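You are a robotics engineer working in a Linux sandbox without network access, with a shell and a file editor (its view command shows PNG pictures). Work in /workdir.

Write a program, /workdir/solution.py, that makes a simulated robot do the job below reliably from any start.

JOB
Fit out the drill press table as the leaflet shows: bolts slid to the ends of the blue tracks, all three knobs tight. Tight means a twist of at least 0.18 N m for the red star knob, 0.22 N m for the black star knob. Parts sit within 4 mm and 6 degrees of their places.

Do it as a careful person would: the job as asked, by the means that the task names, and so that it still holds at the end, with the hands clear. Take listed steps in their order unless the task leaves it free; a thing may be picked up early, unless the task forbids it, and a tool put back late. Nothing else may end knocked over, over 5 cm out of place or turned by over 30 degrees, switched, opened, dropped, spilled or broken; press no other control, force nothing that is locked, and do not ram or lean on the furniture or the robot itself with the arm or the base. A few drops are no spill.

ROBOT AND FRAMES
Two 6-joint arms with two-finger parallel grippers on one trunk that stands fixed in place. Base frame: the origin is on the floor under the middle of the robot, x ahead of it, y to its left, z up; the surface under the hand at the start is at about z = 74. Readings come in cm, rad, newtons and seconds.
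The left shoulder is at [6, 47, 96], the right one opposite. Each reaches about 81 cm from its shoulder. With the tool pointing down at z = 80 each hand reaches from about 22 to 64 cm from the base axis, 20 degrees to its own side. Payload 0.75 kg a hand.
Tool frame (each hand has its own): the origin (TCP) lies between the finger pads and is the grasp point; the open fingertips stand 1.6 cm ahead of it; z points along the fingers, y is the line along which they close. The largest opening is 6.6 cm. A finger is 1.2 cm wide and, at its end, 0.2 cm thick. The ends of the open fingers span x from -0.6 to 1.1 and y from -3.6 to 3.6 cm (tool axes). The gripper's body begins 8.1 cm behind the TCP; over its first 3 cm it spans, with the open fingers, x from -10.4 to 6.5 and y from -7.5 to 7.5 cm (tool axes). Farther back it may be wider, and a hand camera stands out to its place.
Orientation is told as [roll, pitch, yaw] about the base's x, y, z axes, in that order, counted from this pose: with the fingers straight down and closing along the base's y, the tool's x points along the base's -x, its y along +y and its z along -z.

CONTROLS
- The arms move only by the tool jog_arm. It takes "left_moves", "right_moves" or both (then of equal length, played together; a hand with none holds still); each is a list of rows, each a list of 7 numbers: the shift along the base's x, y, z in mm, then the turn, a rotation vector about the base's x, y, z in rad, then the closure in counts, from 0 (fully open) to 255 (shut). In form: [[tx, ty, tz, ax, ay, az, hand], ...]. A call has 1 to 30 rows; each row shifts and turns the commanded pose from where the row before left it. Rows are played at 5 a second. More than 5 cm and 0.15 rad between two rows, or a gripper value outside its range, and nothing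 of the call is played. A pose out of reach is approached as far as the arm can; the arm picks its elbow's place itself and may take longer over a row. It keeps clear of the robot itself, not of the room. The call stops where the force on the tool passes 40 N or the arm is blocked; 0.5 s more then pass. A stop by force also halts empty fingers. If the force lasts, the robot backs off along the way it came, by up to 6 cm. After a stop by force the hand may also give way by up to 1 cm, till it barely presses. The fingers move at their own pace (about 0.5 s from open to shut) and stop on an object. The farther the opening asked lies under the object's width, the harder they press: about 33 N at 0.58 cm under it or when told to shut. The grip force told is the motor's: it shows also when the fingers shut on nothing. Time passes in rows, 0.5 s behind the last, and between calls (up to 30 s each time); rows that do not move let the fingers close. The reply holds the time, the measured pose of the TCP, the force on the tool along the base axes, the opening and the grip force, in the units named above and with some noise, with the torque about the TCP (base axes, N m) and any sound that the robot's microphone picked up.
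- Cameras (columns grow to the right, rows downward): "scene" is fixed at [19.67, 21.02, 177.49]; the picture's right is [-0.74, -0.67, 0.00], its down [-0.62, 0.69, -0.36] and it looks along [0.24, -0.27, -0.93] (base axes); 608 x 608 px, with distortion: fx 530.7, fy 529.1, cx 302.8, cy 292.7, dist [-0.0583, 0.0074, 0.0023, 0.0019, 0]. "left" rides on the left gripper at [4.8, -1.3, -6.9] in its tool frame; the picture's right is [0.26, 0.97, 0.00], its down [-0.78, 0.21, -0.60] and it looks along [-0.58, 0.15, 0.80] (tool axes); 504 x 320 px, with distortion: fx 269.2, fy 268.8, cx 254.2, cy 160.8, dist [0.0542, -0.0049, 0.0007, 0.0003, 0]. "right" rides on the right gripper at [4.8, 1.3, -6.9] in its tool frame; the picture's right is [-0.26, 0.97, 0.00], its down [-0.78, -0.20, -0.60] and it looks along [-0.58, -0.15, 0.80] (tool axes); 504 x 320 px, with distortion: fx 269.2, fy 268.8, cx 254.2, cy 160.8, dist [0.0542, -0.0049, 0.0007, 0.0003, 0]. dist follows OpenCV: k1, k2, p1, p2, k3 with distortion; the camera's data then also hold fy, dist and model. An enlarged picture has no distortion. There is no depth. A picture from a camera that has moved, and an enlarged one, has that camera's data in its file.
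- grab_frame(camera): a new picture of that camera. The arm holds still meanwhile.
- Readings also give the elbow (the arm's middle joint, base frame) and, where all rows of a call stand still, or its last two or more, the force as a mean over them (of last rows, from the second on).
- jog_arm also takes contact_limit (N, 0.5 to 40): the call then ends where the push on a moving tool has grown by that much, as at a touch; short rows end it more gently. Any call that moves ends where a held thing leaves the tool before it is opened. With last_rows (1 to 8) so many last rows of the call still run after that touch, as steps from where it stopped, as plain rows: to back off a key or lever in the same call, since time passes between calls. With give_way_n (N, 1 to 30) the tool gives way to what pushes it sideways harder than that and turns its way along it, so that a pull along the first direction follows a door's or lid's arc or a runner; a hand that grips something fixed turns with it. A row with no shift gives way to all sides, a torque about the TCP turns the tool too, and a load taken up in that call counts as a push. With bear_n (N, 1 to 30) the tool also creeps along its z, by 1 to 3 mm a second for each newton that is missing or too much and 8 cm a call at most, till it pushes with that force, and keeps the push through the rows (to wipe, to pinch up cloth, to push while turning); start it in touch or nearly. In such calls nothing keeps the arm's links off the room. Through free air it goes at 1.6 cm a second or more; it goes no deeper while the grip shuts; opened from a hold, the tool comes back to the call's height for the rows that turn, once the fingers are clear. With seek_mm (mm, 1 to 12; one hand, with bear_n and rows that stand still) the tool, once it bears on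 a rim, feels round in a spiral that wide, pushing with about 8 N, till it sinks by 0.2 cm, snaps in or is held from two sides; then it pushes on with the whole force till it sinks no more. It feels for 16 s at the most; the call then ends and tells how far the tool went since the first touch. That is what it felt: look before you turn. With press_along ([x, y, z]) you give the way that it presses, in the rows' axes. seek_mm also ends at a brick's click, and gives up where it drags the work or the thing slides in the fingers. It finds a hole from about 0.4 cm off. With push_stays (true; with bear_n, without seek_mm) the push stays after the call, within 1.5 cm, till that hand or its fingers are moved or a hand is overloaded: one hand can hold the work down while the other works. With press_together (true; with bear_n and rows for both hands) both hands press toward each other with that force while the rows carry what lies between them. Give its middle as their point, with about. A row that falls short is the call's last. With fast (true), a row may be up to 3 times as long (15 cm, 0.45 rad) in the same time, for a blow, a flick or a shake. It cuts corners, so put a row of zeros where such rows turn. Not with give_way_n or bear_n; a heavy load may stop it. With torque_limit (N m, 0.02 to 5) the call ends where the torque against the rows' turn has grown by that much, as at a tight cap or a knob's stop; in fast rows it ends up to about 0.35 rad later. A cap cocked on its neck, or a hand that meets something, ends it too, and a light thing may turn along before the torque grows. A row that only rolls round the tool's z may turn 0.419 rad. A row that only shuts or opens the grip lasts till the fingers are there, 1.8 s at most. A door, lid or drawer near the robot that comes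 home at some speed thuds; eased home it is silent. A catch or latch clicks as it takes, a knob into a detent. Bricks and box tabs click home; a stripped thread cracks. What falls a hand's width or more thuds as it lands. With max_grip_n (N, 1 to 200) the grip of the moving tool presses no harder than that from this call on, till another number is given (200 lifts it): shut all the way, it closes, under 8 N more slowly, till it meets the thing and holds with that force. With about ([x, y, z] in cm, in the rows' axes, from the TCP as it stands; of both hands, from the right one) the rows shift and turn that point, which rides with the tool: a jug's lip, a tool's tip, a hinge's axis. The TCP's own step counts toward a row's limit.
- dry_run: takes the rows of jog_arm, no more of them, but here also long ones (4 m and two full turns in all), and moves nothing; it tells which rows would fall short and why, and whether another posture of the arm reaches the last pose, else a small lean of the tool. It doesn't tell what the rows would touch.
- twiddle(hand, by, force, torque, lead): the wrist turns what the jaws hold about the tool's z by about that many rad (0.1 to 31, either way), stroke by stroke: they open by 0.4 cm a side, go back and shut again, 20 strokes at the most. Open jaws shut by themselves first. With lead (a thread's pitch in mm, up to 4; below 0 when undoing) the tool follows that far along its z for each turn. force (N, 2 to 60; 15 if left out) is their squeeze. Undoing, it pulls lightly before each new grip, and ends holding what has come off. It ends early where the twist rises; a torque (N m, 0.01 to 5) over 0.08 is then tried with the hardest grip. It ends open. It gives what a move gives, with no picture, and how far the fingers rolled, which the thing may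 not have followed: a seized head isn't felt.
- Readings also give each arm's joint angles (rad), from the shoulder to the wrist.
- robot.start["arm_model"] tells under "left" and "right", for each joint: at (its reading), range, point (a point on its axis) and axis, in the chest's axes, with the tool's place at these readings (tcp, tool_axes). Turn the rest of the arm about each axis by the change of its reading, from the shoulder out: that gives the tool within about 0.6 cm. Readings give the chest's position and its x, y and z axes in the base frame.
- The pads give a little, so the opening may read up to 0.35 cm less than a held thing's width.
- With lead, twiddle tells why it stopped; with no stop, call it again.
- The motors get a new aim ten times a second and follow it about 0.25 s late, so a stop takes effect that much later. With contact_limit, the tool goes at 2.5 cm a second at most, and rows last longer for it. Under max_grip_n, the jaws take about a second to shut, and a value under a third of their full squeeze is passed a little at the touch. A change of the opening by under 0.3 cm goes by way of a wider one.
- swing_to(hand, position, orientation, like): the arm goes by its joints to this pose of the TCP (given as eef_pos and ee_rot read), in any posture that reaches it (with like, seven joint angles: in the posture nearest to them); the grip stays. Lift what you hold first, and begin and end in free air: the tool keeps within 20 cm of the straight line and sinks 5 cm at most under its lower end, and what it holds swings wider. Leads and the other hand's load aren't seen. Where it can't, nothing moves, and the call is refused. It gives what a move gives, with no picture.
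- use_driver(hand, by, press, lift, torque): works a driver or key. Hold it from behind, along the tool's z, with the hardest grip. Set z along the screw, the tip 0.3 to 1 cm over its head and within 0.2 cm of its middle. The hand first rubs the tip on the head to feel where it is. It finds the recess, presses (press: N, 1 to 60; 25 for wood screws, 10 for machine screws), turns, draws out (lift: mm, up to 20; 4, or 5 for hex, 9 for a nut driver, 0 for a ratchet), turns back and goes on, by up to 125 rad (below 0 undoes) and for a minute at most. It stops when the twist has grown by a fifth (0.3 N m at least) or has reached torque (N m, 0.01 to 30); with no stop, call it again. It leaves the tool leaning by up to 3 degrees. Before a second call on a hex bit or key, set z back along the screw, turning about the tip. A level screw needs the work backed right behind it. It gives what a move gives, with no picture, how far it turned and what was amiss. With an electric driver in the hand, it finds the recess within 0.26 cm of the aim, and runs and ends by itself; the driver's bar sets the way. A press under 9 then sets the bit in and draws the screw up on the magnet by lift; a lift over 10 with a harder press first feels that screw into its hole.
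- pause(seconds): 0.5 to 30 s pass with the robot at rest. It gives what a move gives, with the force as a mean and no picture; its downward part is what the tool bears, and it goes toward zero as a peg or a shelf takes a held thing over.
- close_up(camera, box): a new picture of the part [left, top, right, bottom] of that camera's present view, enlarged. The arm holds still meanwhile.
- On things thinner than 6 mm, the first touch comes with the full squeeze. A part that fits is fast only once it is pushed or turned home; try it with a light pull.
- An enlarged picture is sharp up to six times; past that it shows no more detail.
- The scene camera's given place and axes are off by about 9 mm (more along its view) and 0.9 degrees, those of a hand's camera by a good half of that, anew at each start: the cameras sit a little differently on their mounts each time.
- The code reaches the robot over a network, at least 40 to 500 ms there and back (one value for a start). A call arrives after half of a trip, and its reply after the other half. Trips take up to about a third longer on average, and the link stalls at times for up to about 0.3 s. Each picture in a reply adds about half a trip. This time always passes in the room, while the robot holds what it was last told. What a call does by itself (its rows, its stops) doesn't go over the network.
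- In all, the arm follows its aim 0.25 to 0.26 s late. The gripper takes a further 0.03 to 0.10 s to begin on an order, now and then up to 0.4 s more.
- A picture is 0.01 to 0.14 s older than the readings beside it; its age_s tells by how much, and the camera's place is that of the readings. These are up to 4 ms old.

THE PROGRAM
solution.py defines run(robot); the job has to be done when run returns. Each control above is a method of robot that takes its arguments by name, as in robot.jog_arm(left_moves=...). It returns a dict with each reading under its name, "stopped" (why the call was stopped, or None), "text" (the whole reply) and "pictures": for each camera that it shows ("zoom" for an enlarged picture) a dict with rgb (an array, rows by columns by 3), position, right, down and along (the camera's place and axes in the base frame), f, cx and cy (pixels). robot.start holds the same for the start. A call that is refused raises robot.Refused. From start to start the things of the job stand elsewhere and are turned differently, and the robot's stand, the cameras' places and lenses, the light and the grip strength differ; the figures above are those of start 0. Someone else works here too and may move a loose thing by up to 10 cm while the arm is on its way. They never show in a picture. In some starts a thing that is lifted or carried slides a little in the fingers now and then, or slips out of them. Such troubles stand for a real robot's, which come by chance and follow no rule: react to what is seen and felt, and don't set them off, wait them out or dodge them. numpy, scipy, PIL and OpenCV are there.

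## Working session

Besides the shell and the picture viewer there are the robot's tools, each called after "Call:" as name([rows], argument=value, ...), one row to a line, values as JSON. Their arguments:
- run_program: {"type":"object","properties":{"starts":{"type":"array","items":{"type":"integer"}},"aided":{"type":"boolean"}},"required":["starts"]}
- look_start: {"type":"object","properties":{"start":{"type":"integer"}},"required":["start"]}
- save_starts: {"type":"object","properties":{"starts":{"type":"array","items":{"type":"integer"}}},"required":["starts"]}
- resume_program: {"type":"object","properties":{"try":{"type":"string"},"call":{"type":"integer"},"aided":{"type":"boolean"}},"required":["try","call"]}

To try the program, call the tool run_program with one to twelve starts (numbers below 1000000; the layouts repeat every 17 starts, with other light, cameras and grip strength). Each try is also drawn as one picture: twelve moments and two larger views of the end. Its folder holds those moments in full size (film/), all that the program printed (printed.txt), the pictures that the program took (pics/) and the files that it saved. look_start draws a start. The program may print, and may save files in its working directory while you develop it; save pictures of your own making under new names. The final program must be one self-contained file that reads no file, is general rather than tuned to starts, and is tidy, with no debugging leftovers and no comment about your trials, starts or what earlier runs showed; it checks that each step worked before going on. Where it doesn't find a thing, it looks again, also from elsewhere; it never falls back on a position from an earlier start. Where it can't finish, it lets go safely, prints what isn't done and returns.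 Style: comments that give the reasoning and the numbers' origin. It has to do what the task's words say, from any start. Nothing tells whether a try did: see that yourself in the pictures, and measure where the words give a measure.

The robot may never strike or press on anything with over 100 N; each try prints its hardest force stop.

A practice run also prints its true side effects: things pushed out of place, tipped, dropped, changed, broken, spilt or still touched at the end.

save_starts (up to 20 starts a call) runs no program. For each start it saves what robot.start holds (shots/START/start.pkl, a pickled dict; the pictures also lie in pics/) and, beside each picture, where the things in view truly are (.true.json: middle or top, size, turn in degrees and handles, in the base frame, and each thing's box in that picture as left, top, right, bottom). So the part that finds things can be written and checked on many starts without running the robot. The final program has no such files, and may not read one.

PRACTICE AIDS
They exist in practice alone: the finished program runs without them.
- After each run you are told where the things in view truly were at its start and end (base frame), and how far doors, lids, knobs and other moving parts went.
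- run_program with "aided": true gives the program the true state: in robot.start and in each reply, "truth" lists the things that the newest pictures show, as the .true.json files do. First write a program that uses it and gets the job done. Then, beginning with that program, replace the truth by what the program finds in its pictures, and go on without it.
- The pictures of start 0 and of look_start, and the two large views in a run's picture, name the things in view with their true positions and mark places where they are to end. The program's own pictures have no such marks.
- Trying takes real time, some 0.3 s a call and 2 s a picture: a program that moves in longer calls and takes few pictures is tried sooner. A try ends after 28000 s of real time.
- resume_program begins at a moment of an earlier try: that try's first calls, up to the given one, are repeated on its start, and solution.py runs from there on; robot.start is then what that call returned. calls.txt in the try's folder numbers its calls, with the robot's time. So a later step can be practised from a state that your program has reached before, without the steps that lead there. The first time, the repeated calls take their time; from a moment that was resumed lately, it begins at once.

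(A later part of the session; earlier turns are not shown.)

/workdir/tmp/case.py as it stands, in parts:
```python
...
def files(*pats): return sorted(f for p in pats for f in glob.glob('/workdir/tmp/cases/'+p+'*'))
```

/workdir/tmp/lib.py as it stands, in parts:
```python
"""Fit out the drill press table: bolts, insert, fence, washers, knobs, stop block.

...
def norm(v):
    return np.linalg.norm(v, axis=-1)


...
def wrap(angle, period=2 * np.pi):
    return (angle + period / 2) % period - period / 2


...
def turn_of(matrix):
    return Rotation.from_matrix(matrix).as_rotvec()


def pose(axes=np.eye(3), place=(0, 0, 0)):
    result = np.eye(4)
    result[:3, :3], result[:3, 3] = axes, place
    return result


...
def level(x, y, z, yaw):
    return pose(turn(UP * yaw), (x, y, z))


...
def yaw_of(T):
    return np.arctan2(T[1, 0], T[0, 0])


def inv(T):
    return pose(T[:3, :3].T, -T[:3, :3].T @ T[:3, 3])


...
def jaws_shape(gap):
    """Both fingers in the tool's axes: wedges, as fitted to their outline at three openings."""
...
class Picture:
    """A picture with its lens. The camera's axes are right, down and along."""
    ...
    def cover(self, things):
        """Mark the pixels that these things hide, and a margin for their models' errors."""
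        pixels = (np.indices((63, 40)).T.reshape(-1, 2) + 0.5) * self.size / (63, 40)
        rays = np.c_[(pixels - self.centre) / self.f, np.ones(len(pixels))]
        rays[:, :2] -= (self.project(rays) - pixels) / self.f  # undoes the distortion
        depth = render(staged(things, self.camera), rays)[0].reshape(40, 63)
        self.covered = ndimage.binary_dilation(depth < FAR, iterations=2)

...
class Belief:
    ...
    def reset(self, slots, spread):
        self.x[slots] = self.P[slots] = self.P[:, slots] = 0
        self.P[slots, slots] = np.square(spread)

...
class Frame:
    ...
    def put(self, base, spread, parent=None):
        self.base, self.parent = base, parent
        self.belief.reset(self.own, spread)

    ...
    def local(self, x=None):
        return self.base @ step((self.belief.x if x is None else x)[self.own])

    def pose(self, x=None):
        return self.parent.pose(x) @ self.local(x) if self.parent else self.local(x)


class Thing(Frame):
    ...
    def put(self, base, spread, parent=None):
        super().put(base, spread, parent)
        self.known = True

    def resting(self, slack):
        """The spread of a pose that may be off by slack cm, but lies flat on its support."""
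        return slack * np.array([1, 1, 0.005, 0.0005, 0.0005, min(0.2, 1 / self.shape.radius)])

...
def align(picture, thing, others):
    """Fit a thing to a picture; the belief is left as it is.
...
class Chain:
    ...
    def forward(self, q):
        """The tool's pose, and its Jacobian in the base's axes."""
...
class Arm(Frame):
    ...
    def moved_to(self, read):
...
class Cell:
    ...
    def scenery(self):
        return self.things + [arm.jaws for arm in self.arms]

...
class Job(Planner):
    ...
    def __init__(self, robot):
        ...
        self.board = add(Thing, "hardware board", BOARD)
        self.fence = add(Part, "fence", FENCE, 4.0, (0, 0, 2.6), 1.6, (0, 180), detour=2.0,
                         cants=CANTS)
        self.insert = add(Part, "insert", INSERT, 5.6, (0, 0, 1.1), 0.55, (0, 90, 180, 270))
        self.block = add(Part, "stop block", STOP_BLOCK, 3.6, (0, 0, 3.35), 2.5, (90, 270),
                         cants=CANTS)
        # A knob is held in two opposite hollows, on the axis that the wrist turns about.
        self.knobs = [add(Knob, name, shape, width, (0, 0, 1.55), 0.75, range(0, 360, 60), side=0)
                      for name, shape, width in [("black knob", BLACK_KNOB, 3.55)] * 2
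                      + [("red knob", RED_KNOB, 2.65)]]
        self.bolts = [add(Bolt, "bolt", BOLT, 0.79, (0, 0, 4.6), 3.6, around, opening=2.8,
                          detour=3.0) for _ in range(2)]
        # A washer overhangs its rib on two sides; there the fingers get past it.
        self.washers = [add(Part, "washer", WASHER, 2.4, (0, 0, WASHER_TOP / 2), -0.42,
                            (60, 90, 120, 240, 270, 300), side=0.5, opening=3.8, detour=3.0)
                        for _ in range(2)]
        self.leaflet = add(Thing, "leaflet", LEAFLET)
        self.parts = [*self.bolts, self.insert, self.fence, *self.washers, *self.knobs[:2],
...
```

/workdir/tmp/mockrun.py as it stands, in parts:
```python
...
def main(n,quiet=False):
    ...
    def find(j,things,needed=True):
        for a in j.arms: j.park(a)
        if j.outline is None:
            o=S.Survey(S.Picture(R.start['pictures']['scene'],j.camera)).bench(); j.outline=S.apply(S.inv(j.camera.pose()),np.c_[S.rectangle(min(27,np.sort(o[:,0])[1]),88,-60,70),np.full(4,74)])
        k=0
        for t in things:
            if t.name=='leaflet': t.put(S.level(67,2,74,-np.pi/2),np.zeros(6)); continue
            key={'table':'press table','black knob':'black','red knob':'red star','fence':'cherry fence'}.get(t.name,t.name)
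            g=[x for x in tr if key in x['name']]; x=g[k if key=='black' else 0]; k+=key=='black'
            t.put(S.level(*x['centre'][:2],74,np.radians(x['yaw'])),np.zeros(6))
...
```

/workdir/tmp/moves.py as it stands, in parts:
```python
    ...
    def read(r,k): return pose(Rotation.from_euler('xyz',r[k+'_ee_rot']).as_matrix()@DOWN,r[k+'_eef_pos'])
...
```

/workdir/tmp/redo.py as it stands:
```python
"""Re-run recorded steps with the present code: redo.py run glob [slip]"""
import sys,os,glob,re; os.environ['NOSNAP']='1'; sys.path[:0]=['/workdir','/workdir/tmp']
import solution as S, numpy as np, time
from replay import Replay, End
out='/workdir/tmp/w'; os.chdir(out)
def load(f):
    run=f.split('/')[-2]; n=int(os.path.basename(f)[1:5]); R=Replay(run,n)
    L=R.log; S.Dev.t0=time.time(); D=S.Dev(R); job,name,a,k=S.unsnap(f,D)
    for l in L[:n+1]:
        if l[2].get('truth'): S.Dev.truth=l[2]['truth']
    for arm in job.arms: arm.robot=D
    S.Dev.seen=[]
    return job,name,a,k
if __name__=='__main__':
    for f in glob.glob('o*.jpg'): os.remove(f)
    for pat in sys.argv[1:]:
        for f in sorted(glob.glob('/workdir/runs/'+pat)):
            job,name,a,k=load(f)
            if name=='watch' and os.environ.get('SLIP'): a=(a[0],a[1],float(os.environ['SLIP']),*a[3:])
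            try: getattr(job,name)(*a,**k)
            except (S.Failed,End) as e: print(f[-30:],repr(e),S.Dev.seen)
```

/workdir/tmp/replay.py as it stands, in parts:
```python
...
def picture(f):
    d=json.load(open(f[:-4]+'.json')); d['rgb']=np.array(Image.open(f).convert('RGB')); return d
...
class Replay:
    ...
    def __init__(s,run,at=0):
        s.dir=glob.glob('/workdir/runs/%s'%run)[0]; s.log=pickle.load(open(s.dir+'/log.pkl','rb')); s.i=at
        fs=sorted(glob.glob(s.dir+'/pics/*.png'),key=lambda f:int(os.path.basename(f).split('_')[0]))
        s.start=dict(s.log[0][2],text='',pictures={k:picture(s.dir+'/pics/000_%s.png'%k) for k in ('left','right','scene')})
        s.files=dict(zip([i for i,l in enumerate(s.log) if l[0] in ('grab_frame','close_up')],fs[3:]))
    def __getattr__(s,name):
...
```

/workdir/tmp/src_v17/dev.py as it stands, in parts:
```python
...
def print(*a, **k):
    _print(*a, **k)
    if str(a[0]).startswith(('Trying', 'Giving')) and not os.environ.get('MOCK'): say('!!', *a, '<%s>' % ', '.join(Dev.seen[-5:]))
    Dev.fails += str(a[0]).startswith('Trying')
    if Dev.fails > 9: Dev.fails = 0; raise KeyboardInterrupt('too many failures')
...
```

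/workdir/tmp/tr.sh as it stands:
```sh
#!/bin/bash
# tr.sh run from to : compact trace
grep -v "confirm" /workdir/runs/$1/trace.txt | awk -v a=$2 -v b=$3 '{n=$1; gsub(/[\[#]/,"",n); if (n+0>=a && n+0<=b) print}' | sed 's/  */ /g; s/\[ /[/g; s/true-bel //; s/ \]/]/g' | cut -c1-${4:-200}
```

View /workdir/runs/017_start41/pics/000_scene.png

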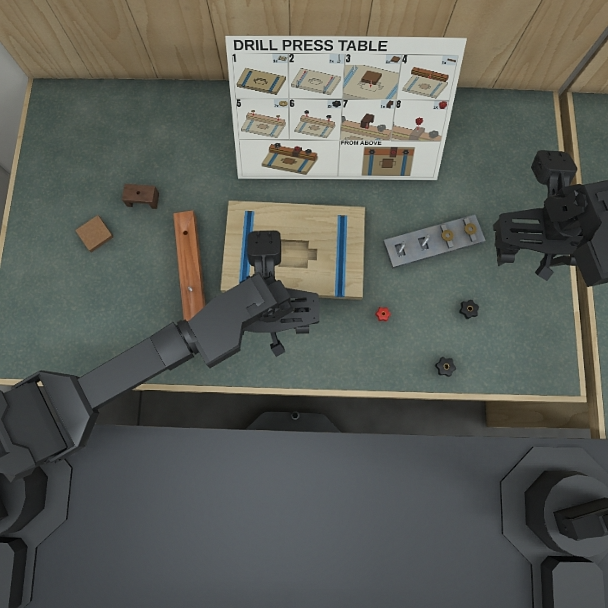

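```bash
cd /workdir && cat > tmp/t4.py <<'E'
import sys; sys.path[:0]=['/workdir/tmp']
from redo import *
from replay import picture
run=sys.argv[1]
job,name,a,k=load('/workdir/runs/%s/s0092_recover.pkl'%run)
R=job.robot.r; b=job.belief
T0={}
for l in R.log[:93]:
    for t in l[2].get('truth') or []: T0[t['name'],tuple(t['centre'])]=t
for t in job.things:
    key={'table':'press table','black knob':'black','red knob':'red star','fence':'cherry fence'}.get(t.name,t.name)
    ts=[x for x in T0.values() if key in x['name']]
    if t.parent or t.name=='leaflet' or not ts: continue
    P=t.pose(); x=min(ts,key=lambda x:S.norm(P[:2,3]-x['centre'][:2]))
    yaw=S.yaw_of(P)+S.wrap(np.radians(x['yaw'])-S.yaw_of(P),t.shape.period)
    t.put(S.level(*x['centre'][:2],74,yaw),t.resting(0.03)); print(t.name,x['centre'],x['yaw'],np.degrees(yaw))
for arm in job.arms: b.reset(arm.footing,[.2,.2,.2,.004,.004,0])
x0,P0=b.x.copy(),b.P.copy()
for i,f in R.files.items():
    l=R.log[i]
    if l[0]!='grab_frame' or l[1]['camera']=='scene' or i<16 or i>102: continue
    arm=job.arms[l[1]['camera']=='right']
    b.x,b.P=x0.copy(),P0.copy(); b.reset(arm.offsets,[.04,.03,.03,.08,.08,.08])
    p=S.Picture(picture(f),arm.camera); arm.moved_to(p.read@S.inv(arm.mount)); arm.jaws.shape=S.jaws_shape(6.6); p.cover([arm.jaws])
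    out=[]
    for t in (job.table,job.fence,job.board,job.insert,job.block,*job.knobs):
        r=S.align(p,t,job.scenery())
        if r[0]: out.append('%s %.2f'%(t.name[:3],r[0]))
        if r[0] and r[0]>.65: b.x,b.P=r[1:]
    C=arm.camera.pose(); read=arm.chain.forward(arm.q)[0]@arm.camera.local()
    print(i,arm.side,'q',arm.q,out,'\n    off',np.rint(b.x[arm.offsets]*1e3),'sd',np.rint(np.sqrt(np.diag(b.P))[arm.offsets]*1e3),'cam d',C[:3,3]-read[:3,3],np.rint(1e3*S.turn_of(C[:3,:3]@read[:3,:3].T)))
E
timeout 500 python3 tmp/t4.py 017_start41 | cut -c1-250
```

```text
table [53.5, 0.0, 75.2] -91.0 -91.0
hardware board [56.3, -28.6, 75.1] -72.0 -72.0
fence [46.3, 20.2, 76.8] -170.0 -170.0
insert [56.0, 41.4, 74.7] 128.0 37.99999999999999
stop block [63.9, 32.2, 75.9] 177.0 -2.9999999999999623
black knob [42.1, -35.0, 75.1] -133.0 -13.000000000000007
black knob [30.6, -30.0, 75.1] 142.0 22.000000000000007
red knob [40.5, -17.9, 75.1] -91.0 28.99999999999997
32 left q [-0.9  -0.06  1.92  0.    1.43 -0.  ] ['tab 0.84', 'fen 0.74', 'ins 1.00', 'red 0.73'] 
    off [-20.  -7.  11.  -1. -40. -73.] sd [7. 8. 9. 4. 8. 8.] cam d [-0.58 -0.76 -0.35] [-23. -29.  53.]
44 left q [-0.8   0.47  1.17 -0.    1.65  0.  ] ['tab 0.80', 'fen 0.82', 'har 0.93', 'sto 0.86'] 
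    off [-13. -12.  23.  -1. -48. -68.] sd [ 5.  8. 13.  5.  9.  6.] cam d [-0.59 -0.72 -0.37] [-22. -32.  54.]
53 left q [-0.32  0.47  1.15  0.04  1.62 -0.07] ['tab 1.00', 'fen 0.82', 'ins 0.98', 'sto 0.91'] 
    off [ -8.  -6.   3.   3. -23. -56.] sd [ 5. 10. 15.  5. 11.  7.] cam d [ 0.05 -0.64 -0.01] [ -1. -29.  46.]
60 left q [-0.22 -0.06  1.92  0.04  1.4  -0.07] ['tab 0.11', 'fen 0.89', 'ins 0.27', 'sto 0.30'] 
    off [ 12.  -2.  -7.   6. -45. -52.] sd [30. 23. 22. 16. 18. 42.] cam d [ 0.82 -0.03 -0.07] [ -3. -58.  60.]
67 left q [ 0.18  0.33  1.39  0.04  1.53 -0.07] ['ins 1.00'] 
    off [-16. -15. -10.  23.  -5. -63.] sd [14. 16. 22. 13. 18. 20.] cam d [ 0.26 -0.59  0.75] [ 35. -27.  44.]
76 right q [ 0.89 -0.07  1.92  0.    1.43 -0.  ] ['tab 0.86', 'fen 0.97', 'har 1.00', 'bla 0.92', 'bla 1.00', 'red 0.89'] 
    off [-47.   8. -13.  61.  45. -55.] sd [7. 8. 9. 4. 8. 8.] cam d [ 0.43 -0.55  0.49] [15. 77. -9.]
83 left q [-0.79  0.68  0.93  0.04  1.49 -0.07] ['tab 0.86', 'fen 0.93'] 
    off [-12. -12.  23.   2. -48. -67.] sd [ 4.  9. 16.  5. 10.  6.] cam d [-0.5  -0.77 -0.21] [-30. -27.  53.]
86 left q [-0.57  0.24  1.66  0.    1.28  0.03] ['tab 0.87', 'fen 0.77', 'ins 1.00'] 
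    off [-17. -14.  22.   7. -48. -74.] sd [ 6.  8. 10.  5.  8.  8.] cam d [-0.46 -0.78 -0.31] [-15. -38.  54.]
92 right q [ 0.78  0.68  0.96 -0.07  1.46  0.01] ['tab 0.87', 'fen 1.00', 'har 0.81', 'sto 0.97'] 
    off [-37.  11. -22.  67.  46. -47.] sd [ 4.  9. 16.  5. 10.  5.] cam d [ 0.67 -0.91  0.31] [22. 72.  5.]/workdir/tmp/t4.py:31: RuntimeWarning: invalid value encountered in sqrt
  print(i,arm.side,'q',arm.q,out,'\n    off',np.rint(b.x[arm.offsets]*1e3),'sd',np.rint(np.sqrt(np.diag(b.P))[arm.offsets]*1e3),'cam d',C[:3,3]-read[:3,3],np.rint(1e3*S.turn_of(C[:3,:3]@read[:3,:3].T)))
```

```bash
cd /workdir && grep -h "] survey" runs/01[67]*/trace.txt | sed 's/.*off/off/' | cut -c1-80; grep -H "inspect.*fence bel" runs/01[67]*/trace.txt | sed 's/  */ /g' | cut -c1-230; grep -n '!!' runs/017_start3[457]/trace.txt | cut -c1-220
```

```text
off [-1  5 -9 -3 -2 15] [-13   8 -17  26  16 -17] <inser -1.00, stop  -1.00, bla
off [-22   2  -4  25  14 -24] [-11  -7  -1  75 -51  15] <inser -1.00, stop  -1.0
off [  5  -1  -6   2 -32 -34] [ -8  17 -27  -1  19  -6] <inser -1.00, stop  -1.0
off [-10  -3  -7  31 -40  76] [-13   1  -3  32 -38  44] <fence -1.00, stop  -1.0
off [  0  12 -10 -45  39 -10] [  2   9 -16  19 -25  90] <inser -1.00, stop  -1.0
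off [-11  -3 -13   1 -19 -20] [-18   5 -17  51 -39 -21] <inser -1.00, stop  -1.0
off [  4   4  -5  -7 -22  -7] [ 12  -5   9 -18 -50 -42] <inser -1.00, stop  -1.0
off [-20  -1   4  47 -40  74] [ -1  -4   2 -13   6  59] <inser -1.00, stop  -1.0
off [ -2   9 -10   6  -5  10] [  8  -3  -1 -32 -11  25] <inser -1.00, stop  -1.0
off [ 14  -4  -6 -40 -40 -64] [ -9   1  -2  28 -39  49] <inser -1.00, stop  -1.0
off [  1   6  -9   5   7 -17] [-11   9 -20  30  26 -19] <inser -1.00, stop  -1.0
off [ 43  -3  -5  -5 -41 -42] [  9   8 -22  73  51 -36] <inser -1.00, stop  -1.0
runs/016_start23/trace.txt:[289 t682] inspect True [ 0.02 0.1 -0.01] fence bel [0.02 6.35 5.19] y0 t0.2 | true-bel [ 0.02 -0.07 0.01] y-0 tilt 0 <table 0.91, fence 0.90>
runs/016_start25/trace.txt:[373 t803] inspect False [ 23.9 -39.16 -2.4 ] fence bel [ 23.9 -32.91 2.8 ] y150 t0.0 | true-bel [-0.32 -0.26 -0. ] y-0 tilt 0 <fence 0.83>
runs/016_start25/trace.txt:[400 t857] inspect True [ 0.09 -0.1 -0.01] fence bel [0.08 6.14 5.19] y-0 t0.2 | true-bel [ 0.16 -0.02 0.01] y-1 tilt 0 <table 0.98, fence 0.94>
runs/016_start28/trace.txt:[249 t625] inspect False [ -8.01 -26.65 -2.4 ] fence bel [ -8.01 -20.41 2.8 ] y30 t0.0 | true-bel [ 0.16 -0.07 -0. ] y-0 tilt 0 <fence 0.87>
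runs/016_start28/trace.txt:[280 t701] inspect True [-0.1 -0. 0.01] fence bel [-0.09 6.23 5.21] y-0 t0.1 | true-bel [-0.02 -0.03 -0.01] y0 tilt 0 <table 0.87, fence 0.79>
runs/016_start4/trace.txt:[334 t716] inspect False [ 0.02 -0.34 0.02] fence bel [0.03 5.9 5.22] y1 t0.2 | true-bel [ 0.11 0.18 -0.02] y-2 tilt 0 <table 0.85, fence 0.71 0.67>
runs/016_start4/trace.txt:[362 t774] inspect True [-0.03 -0.06 -0.01] fence bel [-0.04 6.18 5.19] y-0 t0.1 | true-bel [0.1 0.02 0.01] y-1 tilt 0 <table 0.83, fence 0.80>
runs/017_start29/trace.txt:[276 t589] inspect False [ 6.58 -12.72 -0. ] fence bel [ 6.58 -6.48 5.2 ] y1 t0.0 | true-bel [-0.1 -0.05 0. ] y0 tilt 0 <table 0.91, table 0.92, fence 0.95>
runs/017_start29/trace.txt:[308 t654] inspect True [-0.08 -0.03 -0.01] fence bel [-0.11 6.21 5.19] y0 t0.5 | true-bel [ 0.14 -0.01 0.01] y1 tilt 0 <table 0.87, table 0.88, fence 0.90>
runs/017_start34/trace.txt:[244 t550] inspect True [ 0.16 0.06 -0.01] fence bel [0.17 6.3 5.19] y-0 t0.2 | true-bel [-0.07 0.05 0.01] y0 tilt 0 <table 0.82, table 0.85, fence 0.86>
runs/017_start35/trace.txt:[243 t550] inspect False [ 6.53 -7.42 0. ] fence bel [ 6.53 -1.18 5.2 ] y120 t0.0 | true-bel [-0.12 -0. -0. ] y0 tilt 0 <table 0.83, table 0.87, fence 0.83>
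runs/017_start35/trace.txt:[301 t681] inspect True [-0.03 0.01 -0.01] fence bel [-0.04 6.25 5.19] y0 t0.1 | true-bel [ 0.05 -0.05 0.01] y-0 tilt 0 <table 0.88, table 0.94, fence 0.96>
runs/017_start37/trace.txt:[64 t160] inspect False [-24.76 -7.22 -2.42] fence bel [-24.76 -0.99 2.78] y-101 t0.0 | true-bel [-0.08 0.05 0.02] y0 tilt 0 <table 0.92, fence 0.96>
runs/017_start37/trace.txt:[260 t599] inspect False [0.63 0.21 1.39] fence bel [0.46 6.43 6.58] y0 t3.6 | true-bel [-0.48 -0.2 -1.38] y-0 tilt 0 <table 0.78 0.79, table 0.82, fence 0.65 0.85>
runs/017_start37/trace.txt:[305 t700] inspect True [-0.05 -0.12 -0. ] fence bel [-0.05 6.13 5.2 ] y0 t0.1 | true-bel [0.02 0.1 0. ] y-0 tilt 0 <table 0.85, table 0.85, fence 0.80>
runs/017_start40/trace.txt:[372 t842] inspect True [-0.11 -0.07 0.04] fence bel [-0.14 6.24 5.24] y0 t1.6 | true-bel [ 0.08 -0.03 -0.04] y1 tilt 0 <table 0.90, table 0.87, fence 0.76 0.96>
runs/017_start35/trace.txt:52:[260 t593] !! Trying again: the fence is not where it was. <>
runs/017_start37/trace.txt:58:[260 t599] !! Trying again: the fence does not sit in its place. <>
runs/017_start37/trace.txt:60:[267 t617] !! Trying again: the fence is not where it was. <table 0.81, fence 0.18 0.25>
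```

```bash
cd /workdir && tmp/tr.sh 017_start37 235 310 230; ls runs/017_start37/o02[56]* runs/017_start40/o03[67]*; cat tmp/mont.py
```

```text
[242 t562] grasp left fence True gap 3.96 lean 0 miss [0.13 -0.08 -0.07] <fence 0.62 0.81, fence 0.60 0.74, fence 0.97>
[246 t571] watch miss [-0.05 -0.19 8.35] [-0. 0. 0.] hand [-0.16 0. 0.07] F [-16. 15. -4.] [0.03 0.06 0.05] y-0 tilt 1 <fence 0.96, table 0.64 0.77>
[249 t579] watch miss [-0.03 0.08 5.24] [0. 0. -0.] hand [-0.16 0. 0.08] F [2. -2. 3.] [0.03 0.05 0.06] y0 tilt 0 <fence 0.99, table 0.78 0.78>
[251 t584] watch miss [-0.05 -0.04 3.94] [-0. -0. 0.] hand [-0.16 0. 0.08] F [-3. 3. 1.] [0.03 0.02 0.06] y-0 tilt 1 <fence 1.00, table 0.75 0.76>
[253 t588] watch miss [-0.04 0.08 -0.] [0. -0. 0.] hand [-0.16 0. 0.09] F [4. -2. 5.] [0.07 0.04 0.] y-0 tilt 0 <fence 0.95, table 0.87>
[260 t599] inspect False [0.63 0.21 1.39] fence bel [0.46 6.43 6.58] y0 t3.6 | [-0.48 -0.2 -1.38] y-0 tilt 0 <table 0.78 0.79, table 0.82, fence 0.65 0.85>
[260 t599] !! Trying again: the fence does not sit in its place. <>
[260 t599] recover doubted []
[267 t617] !! Trying again: the fence is not where it was. <table 0.81, fence 0.18 0.25>
[267 t617] recover doubted ['fence']
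[273 t629] recognise fence True <table 0.81, fence 0.18 0.25, table 0.89, fence 0.72 0.70>
[273 t629] relocate fence bel [0.2 5.88 5.93] y-1 t2.7 | [-0.21 0.35 -0.73] y1 tilt 0 <>
[282 t653] grasp left fence True gap 3.96 lean 0 miss [-0. -0.01 -0.05] <table 0.78, fence 0.01 0.74, table 0.72 0.74, fence 1.00, fence 0.97>
[286 t659] watch miss [-0.04 -0.06 8.11] [-0. 0. -0.] hand [-0.03 -0. 0.05] F [19. -16. -4.] [-0.08 0.01 0.09] y0 tilt 0 <fence 0.89, table 0.66 0.71>
[289 t666] watch miss [0.04 -0.02 5.22] [-0. 0. -0.] hand [-0.04 -0. 0.06] F [3. -3. 4.] [-0.04 -0.01 0.08] y0 tilt 0 <fence 0.91, table 0.74 0.77>
[291 t671] watch miss [0.03 0.01 4.4] [0. -0. -0.] hand [-0.04 -0. 0.07] F [3. -3. 5.] [-0.15 0.05 0.1] y0 tilt 1 <fence 0.94, table 0.71 0.80>
[294 t680] watch miss [-0.02 -0.01 5.39] [-0. -0. 0.] hand [-0.04 -0. 0.07] F [2. -3. 3.] [-0.1 0.05 0.11] y-0 tilt 0 <fence 0.91, table 0.77 0.79>
[296 t684] watch miss [0.1 -0.03 4.32] [-0. -1. 0.] hand [-0.04 -0. 0.07] F [2. -4. 5.] [-0.07 0.01 0.08] y-0 tilt 1 <fence 0.91, table 0.72 0.76>
[298 t689] watch miss [0.07 0.01 0.22] [0. -1. 0.] hand [-0.03 0. 0.06] F [2. -2. 3.] [-0.07 0. 0.08] y-0 tilt 1 <fence 1.00, table 0.84>
[305 t700] inspect True [-0.05 -0.12 -0.] fence bel [-0.05 6.13 5.2] y0 t0.1 | [0.02 0.1 0.] y-0 tilt 0 <table 0.85, table 0.85, fence 0.80>
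runs/017_start37/o0251_7.jpg
runs/017_start37/o0253_8.jpg
runs/017_start37/o0259_9.jpg
runs/017_start37/o0260_0.jpg
runs/017_start37/o0267_1.jpg
runs/017_start40/o0361_4.jpg
runs/017_start40/o0363_5.jpg
runs/017_start40/o0365_6.jpg
runs/017_start40/o0371_7.jpg
runs/017_start40/o0372_8.jpg
runs/017_start40/o0379_9.jpg
import cv2, sys, numpy as np
def mont(files, cols, out, scale=1.0, labels=True):
    ims=[cv2.imread(f) if isinstance(f,str) else f for f in files]
    h=max(i.shape[0] for i in ims); w=max(i.shape[1] for i in ims)
    rows=(len(ims)+cols-1)//cols
    M=np.zeros((rows*h,cols*w,3),np.uint8)
    for k,i in enumerate(ims):
        i=i.copy()
        if labels and isinstance(files[k],str): cv2.putText(i,'/'.join(files[k].split('/')[-3:]).replace('/pics','').replace('.png',''),(3,14),0,0.5,(0,255,255),1)
        M[k//cols*h:k//cols*h+i.shape[0],k%cols*w:k%cols*w+i.shape[1]]=i
    if scale!=1: M=cv2.resize(M,None,fx=scale,fy=scale,interpolation=cv2.INTER_AREA)
    cv2.imwrite(out,M)
if __name__=='__main__':
    mont(sys.argv[4:],int(sys.argv[1]),sys.argv[3],float(sys.argv[2]))
```

```bash
cd /workdir && python3 tmp/mont.py 2 1.3 tmp/m.png runs/017_start37/o0259_9.jpg runs/017_start37/o0260_0.jpg runs/017_start40/o0371_7.jpg runs/017_start40/o0372_8.jpg
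```

```text
(no output)
```

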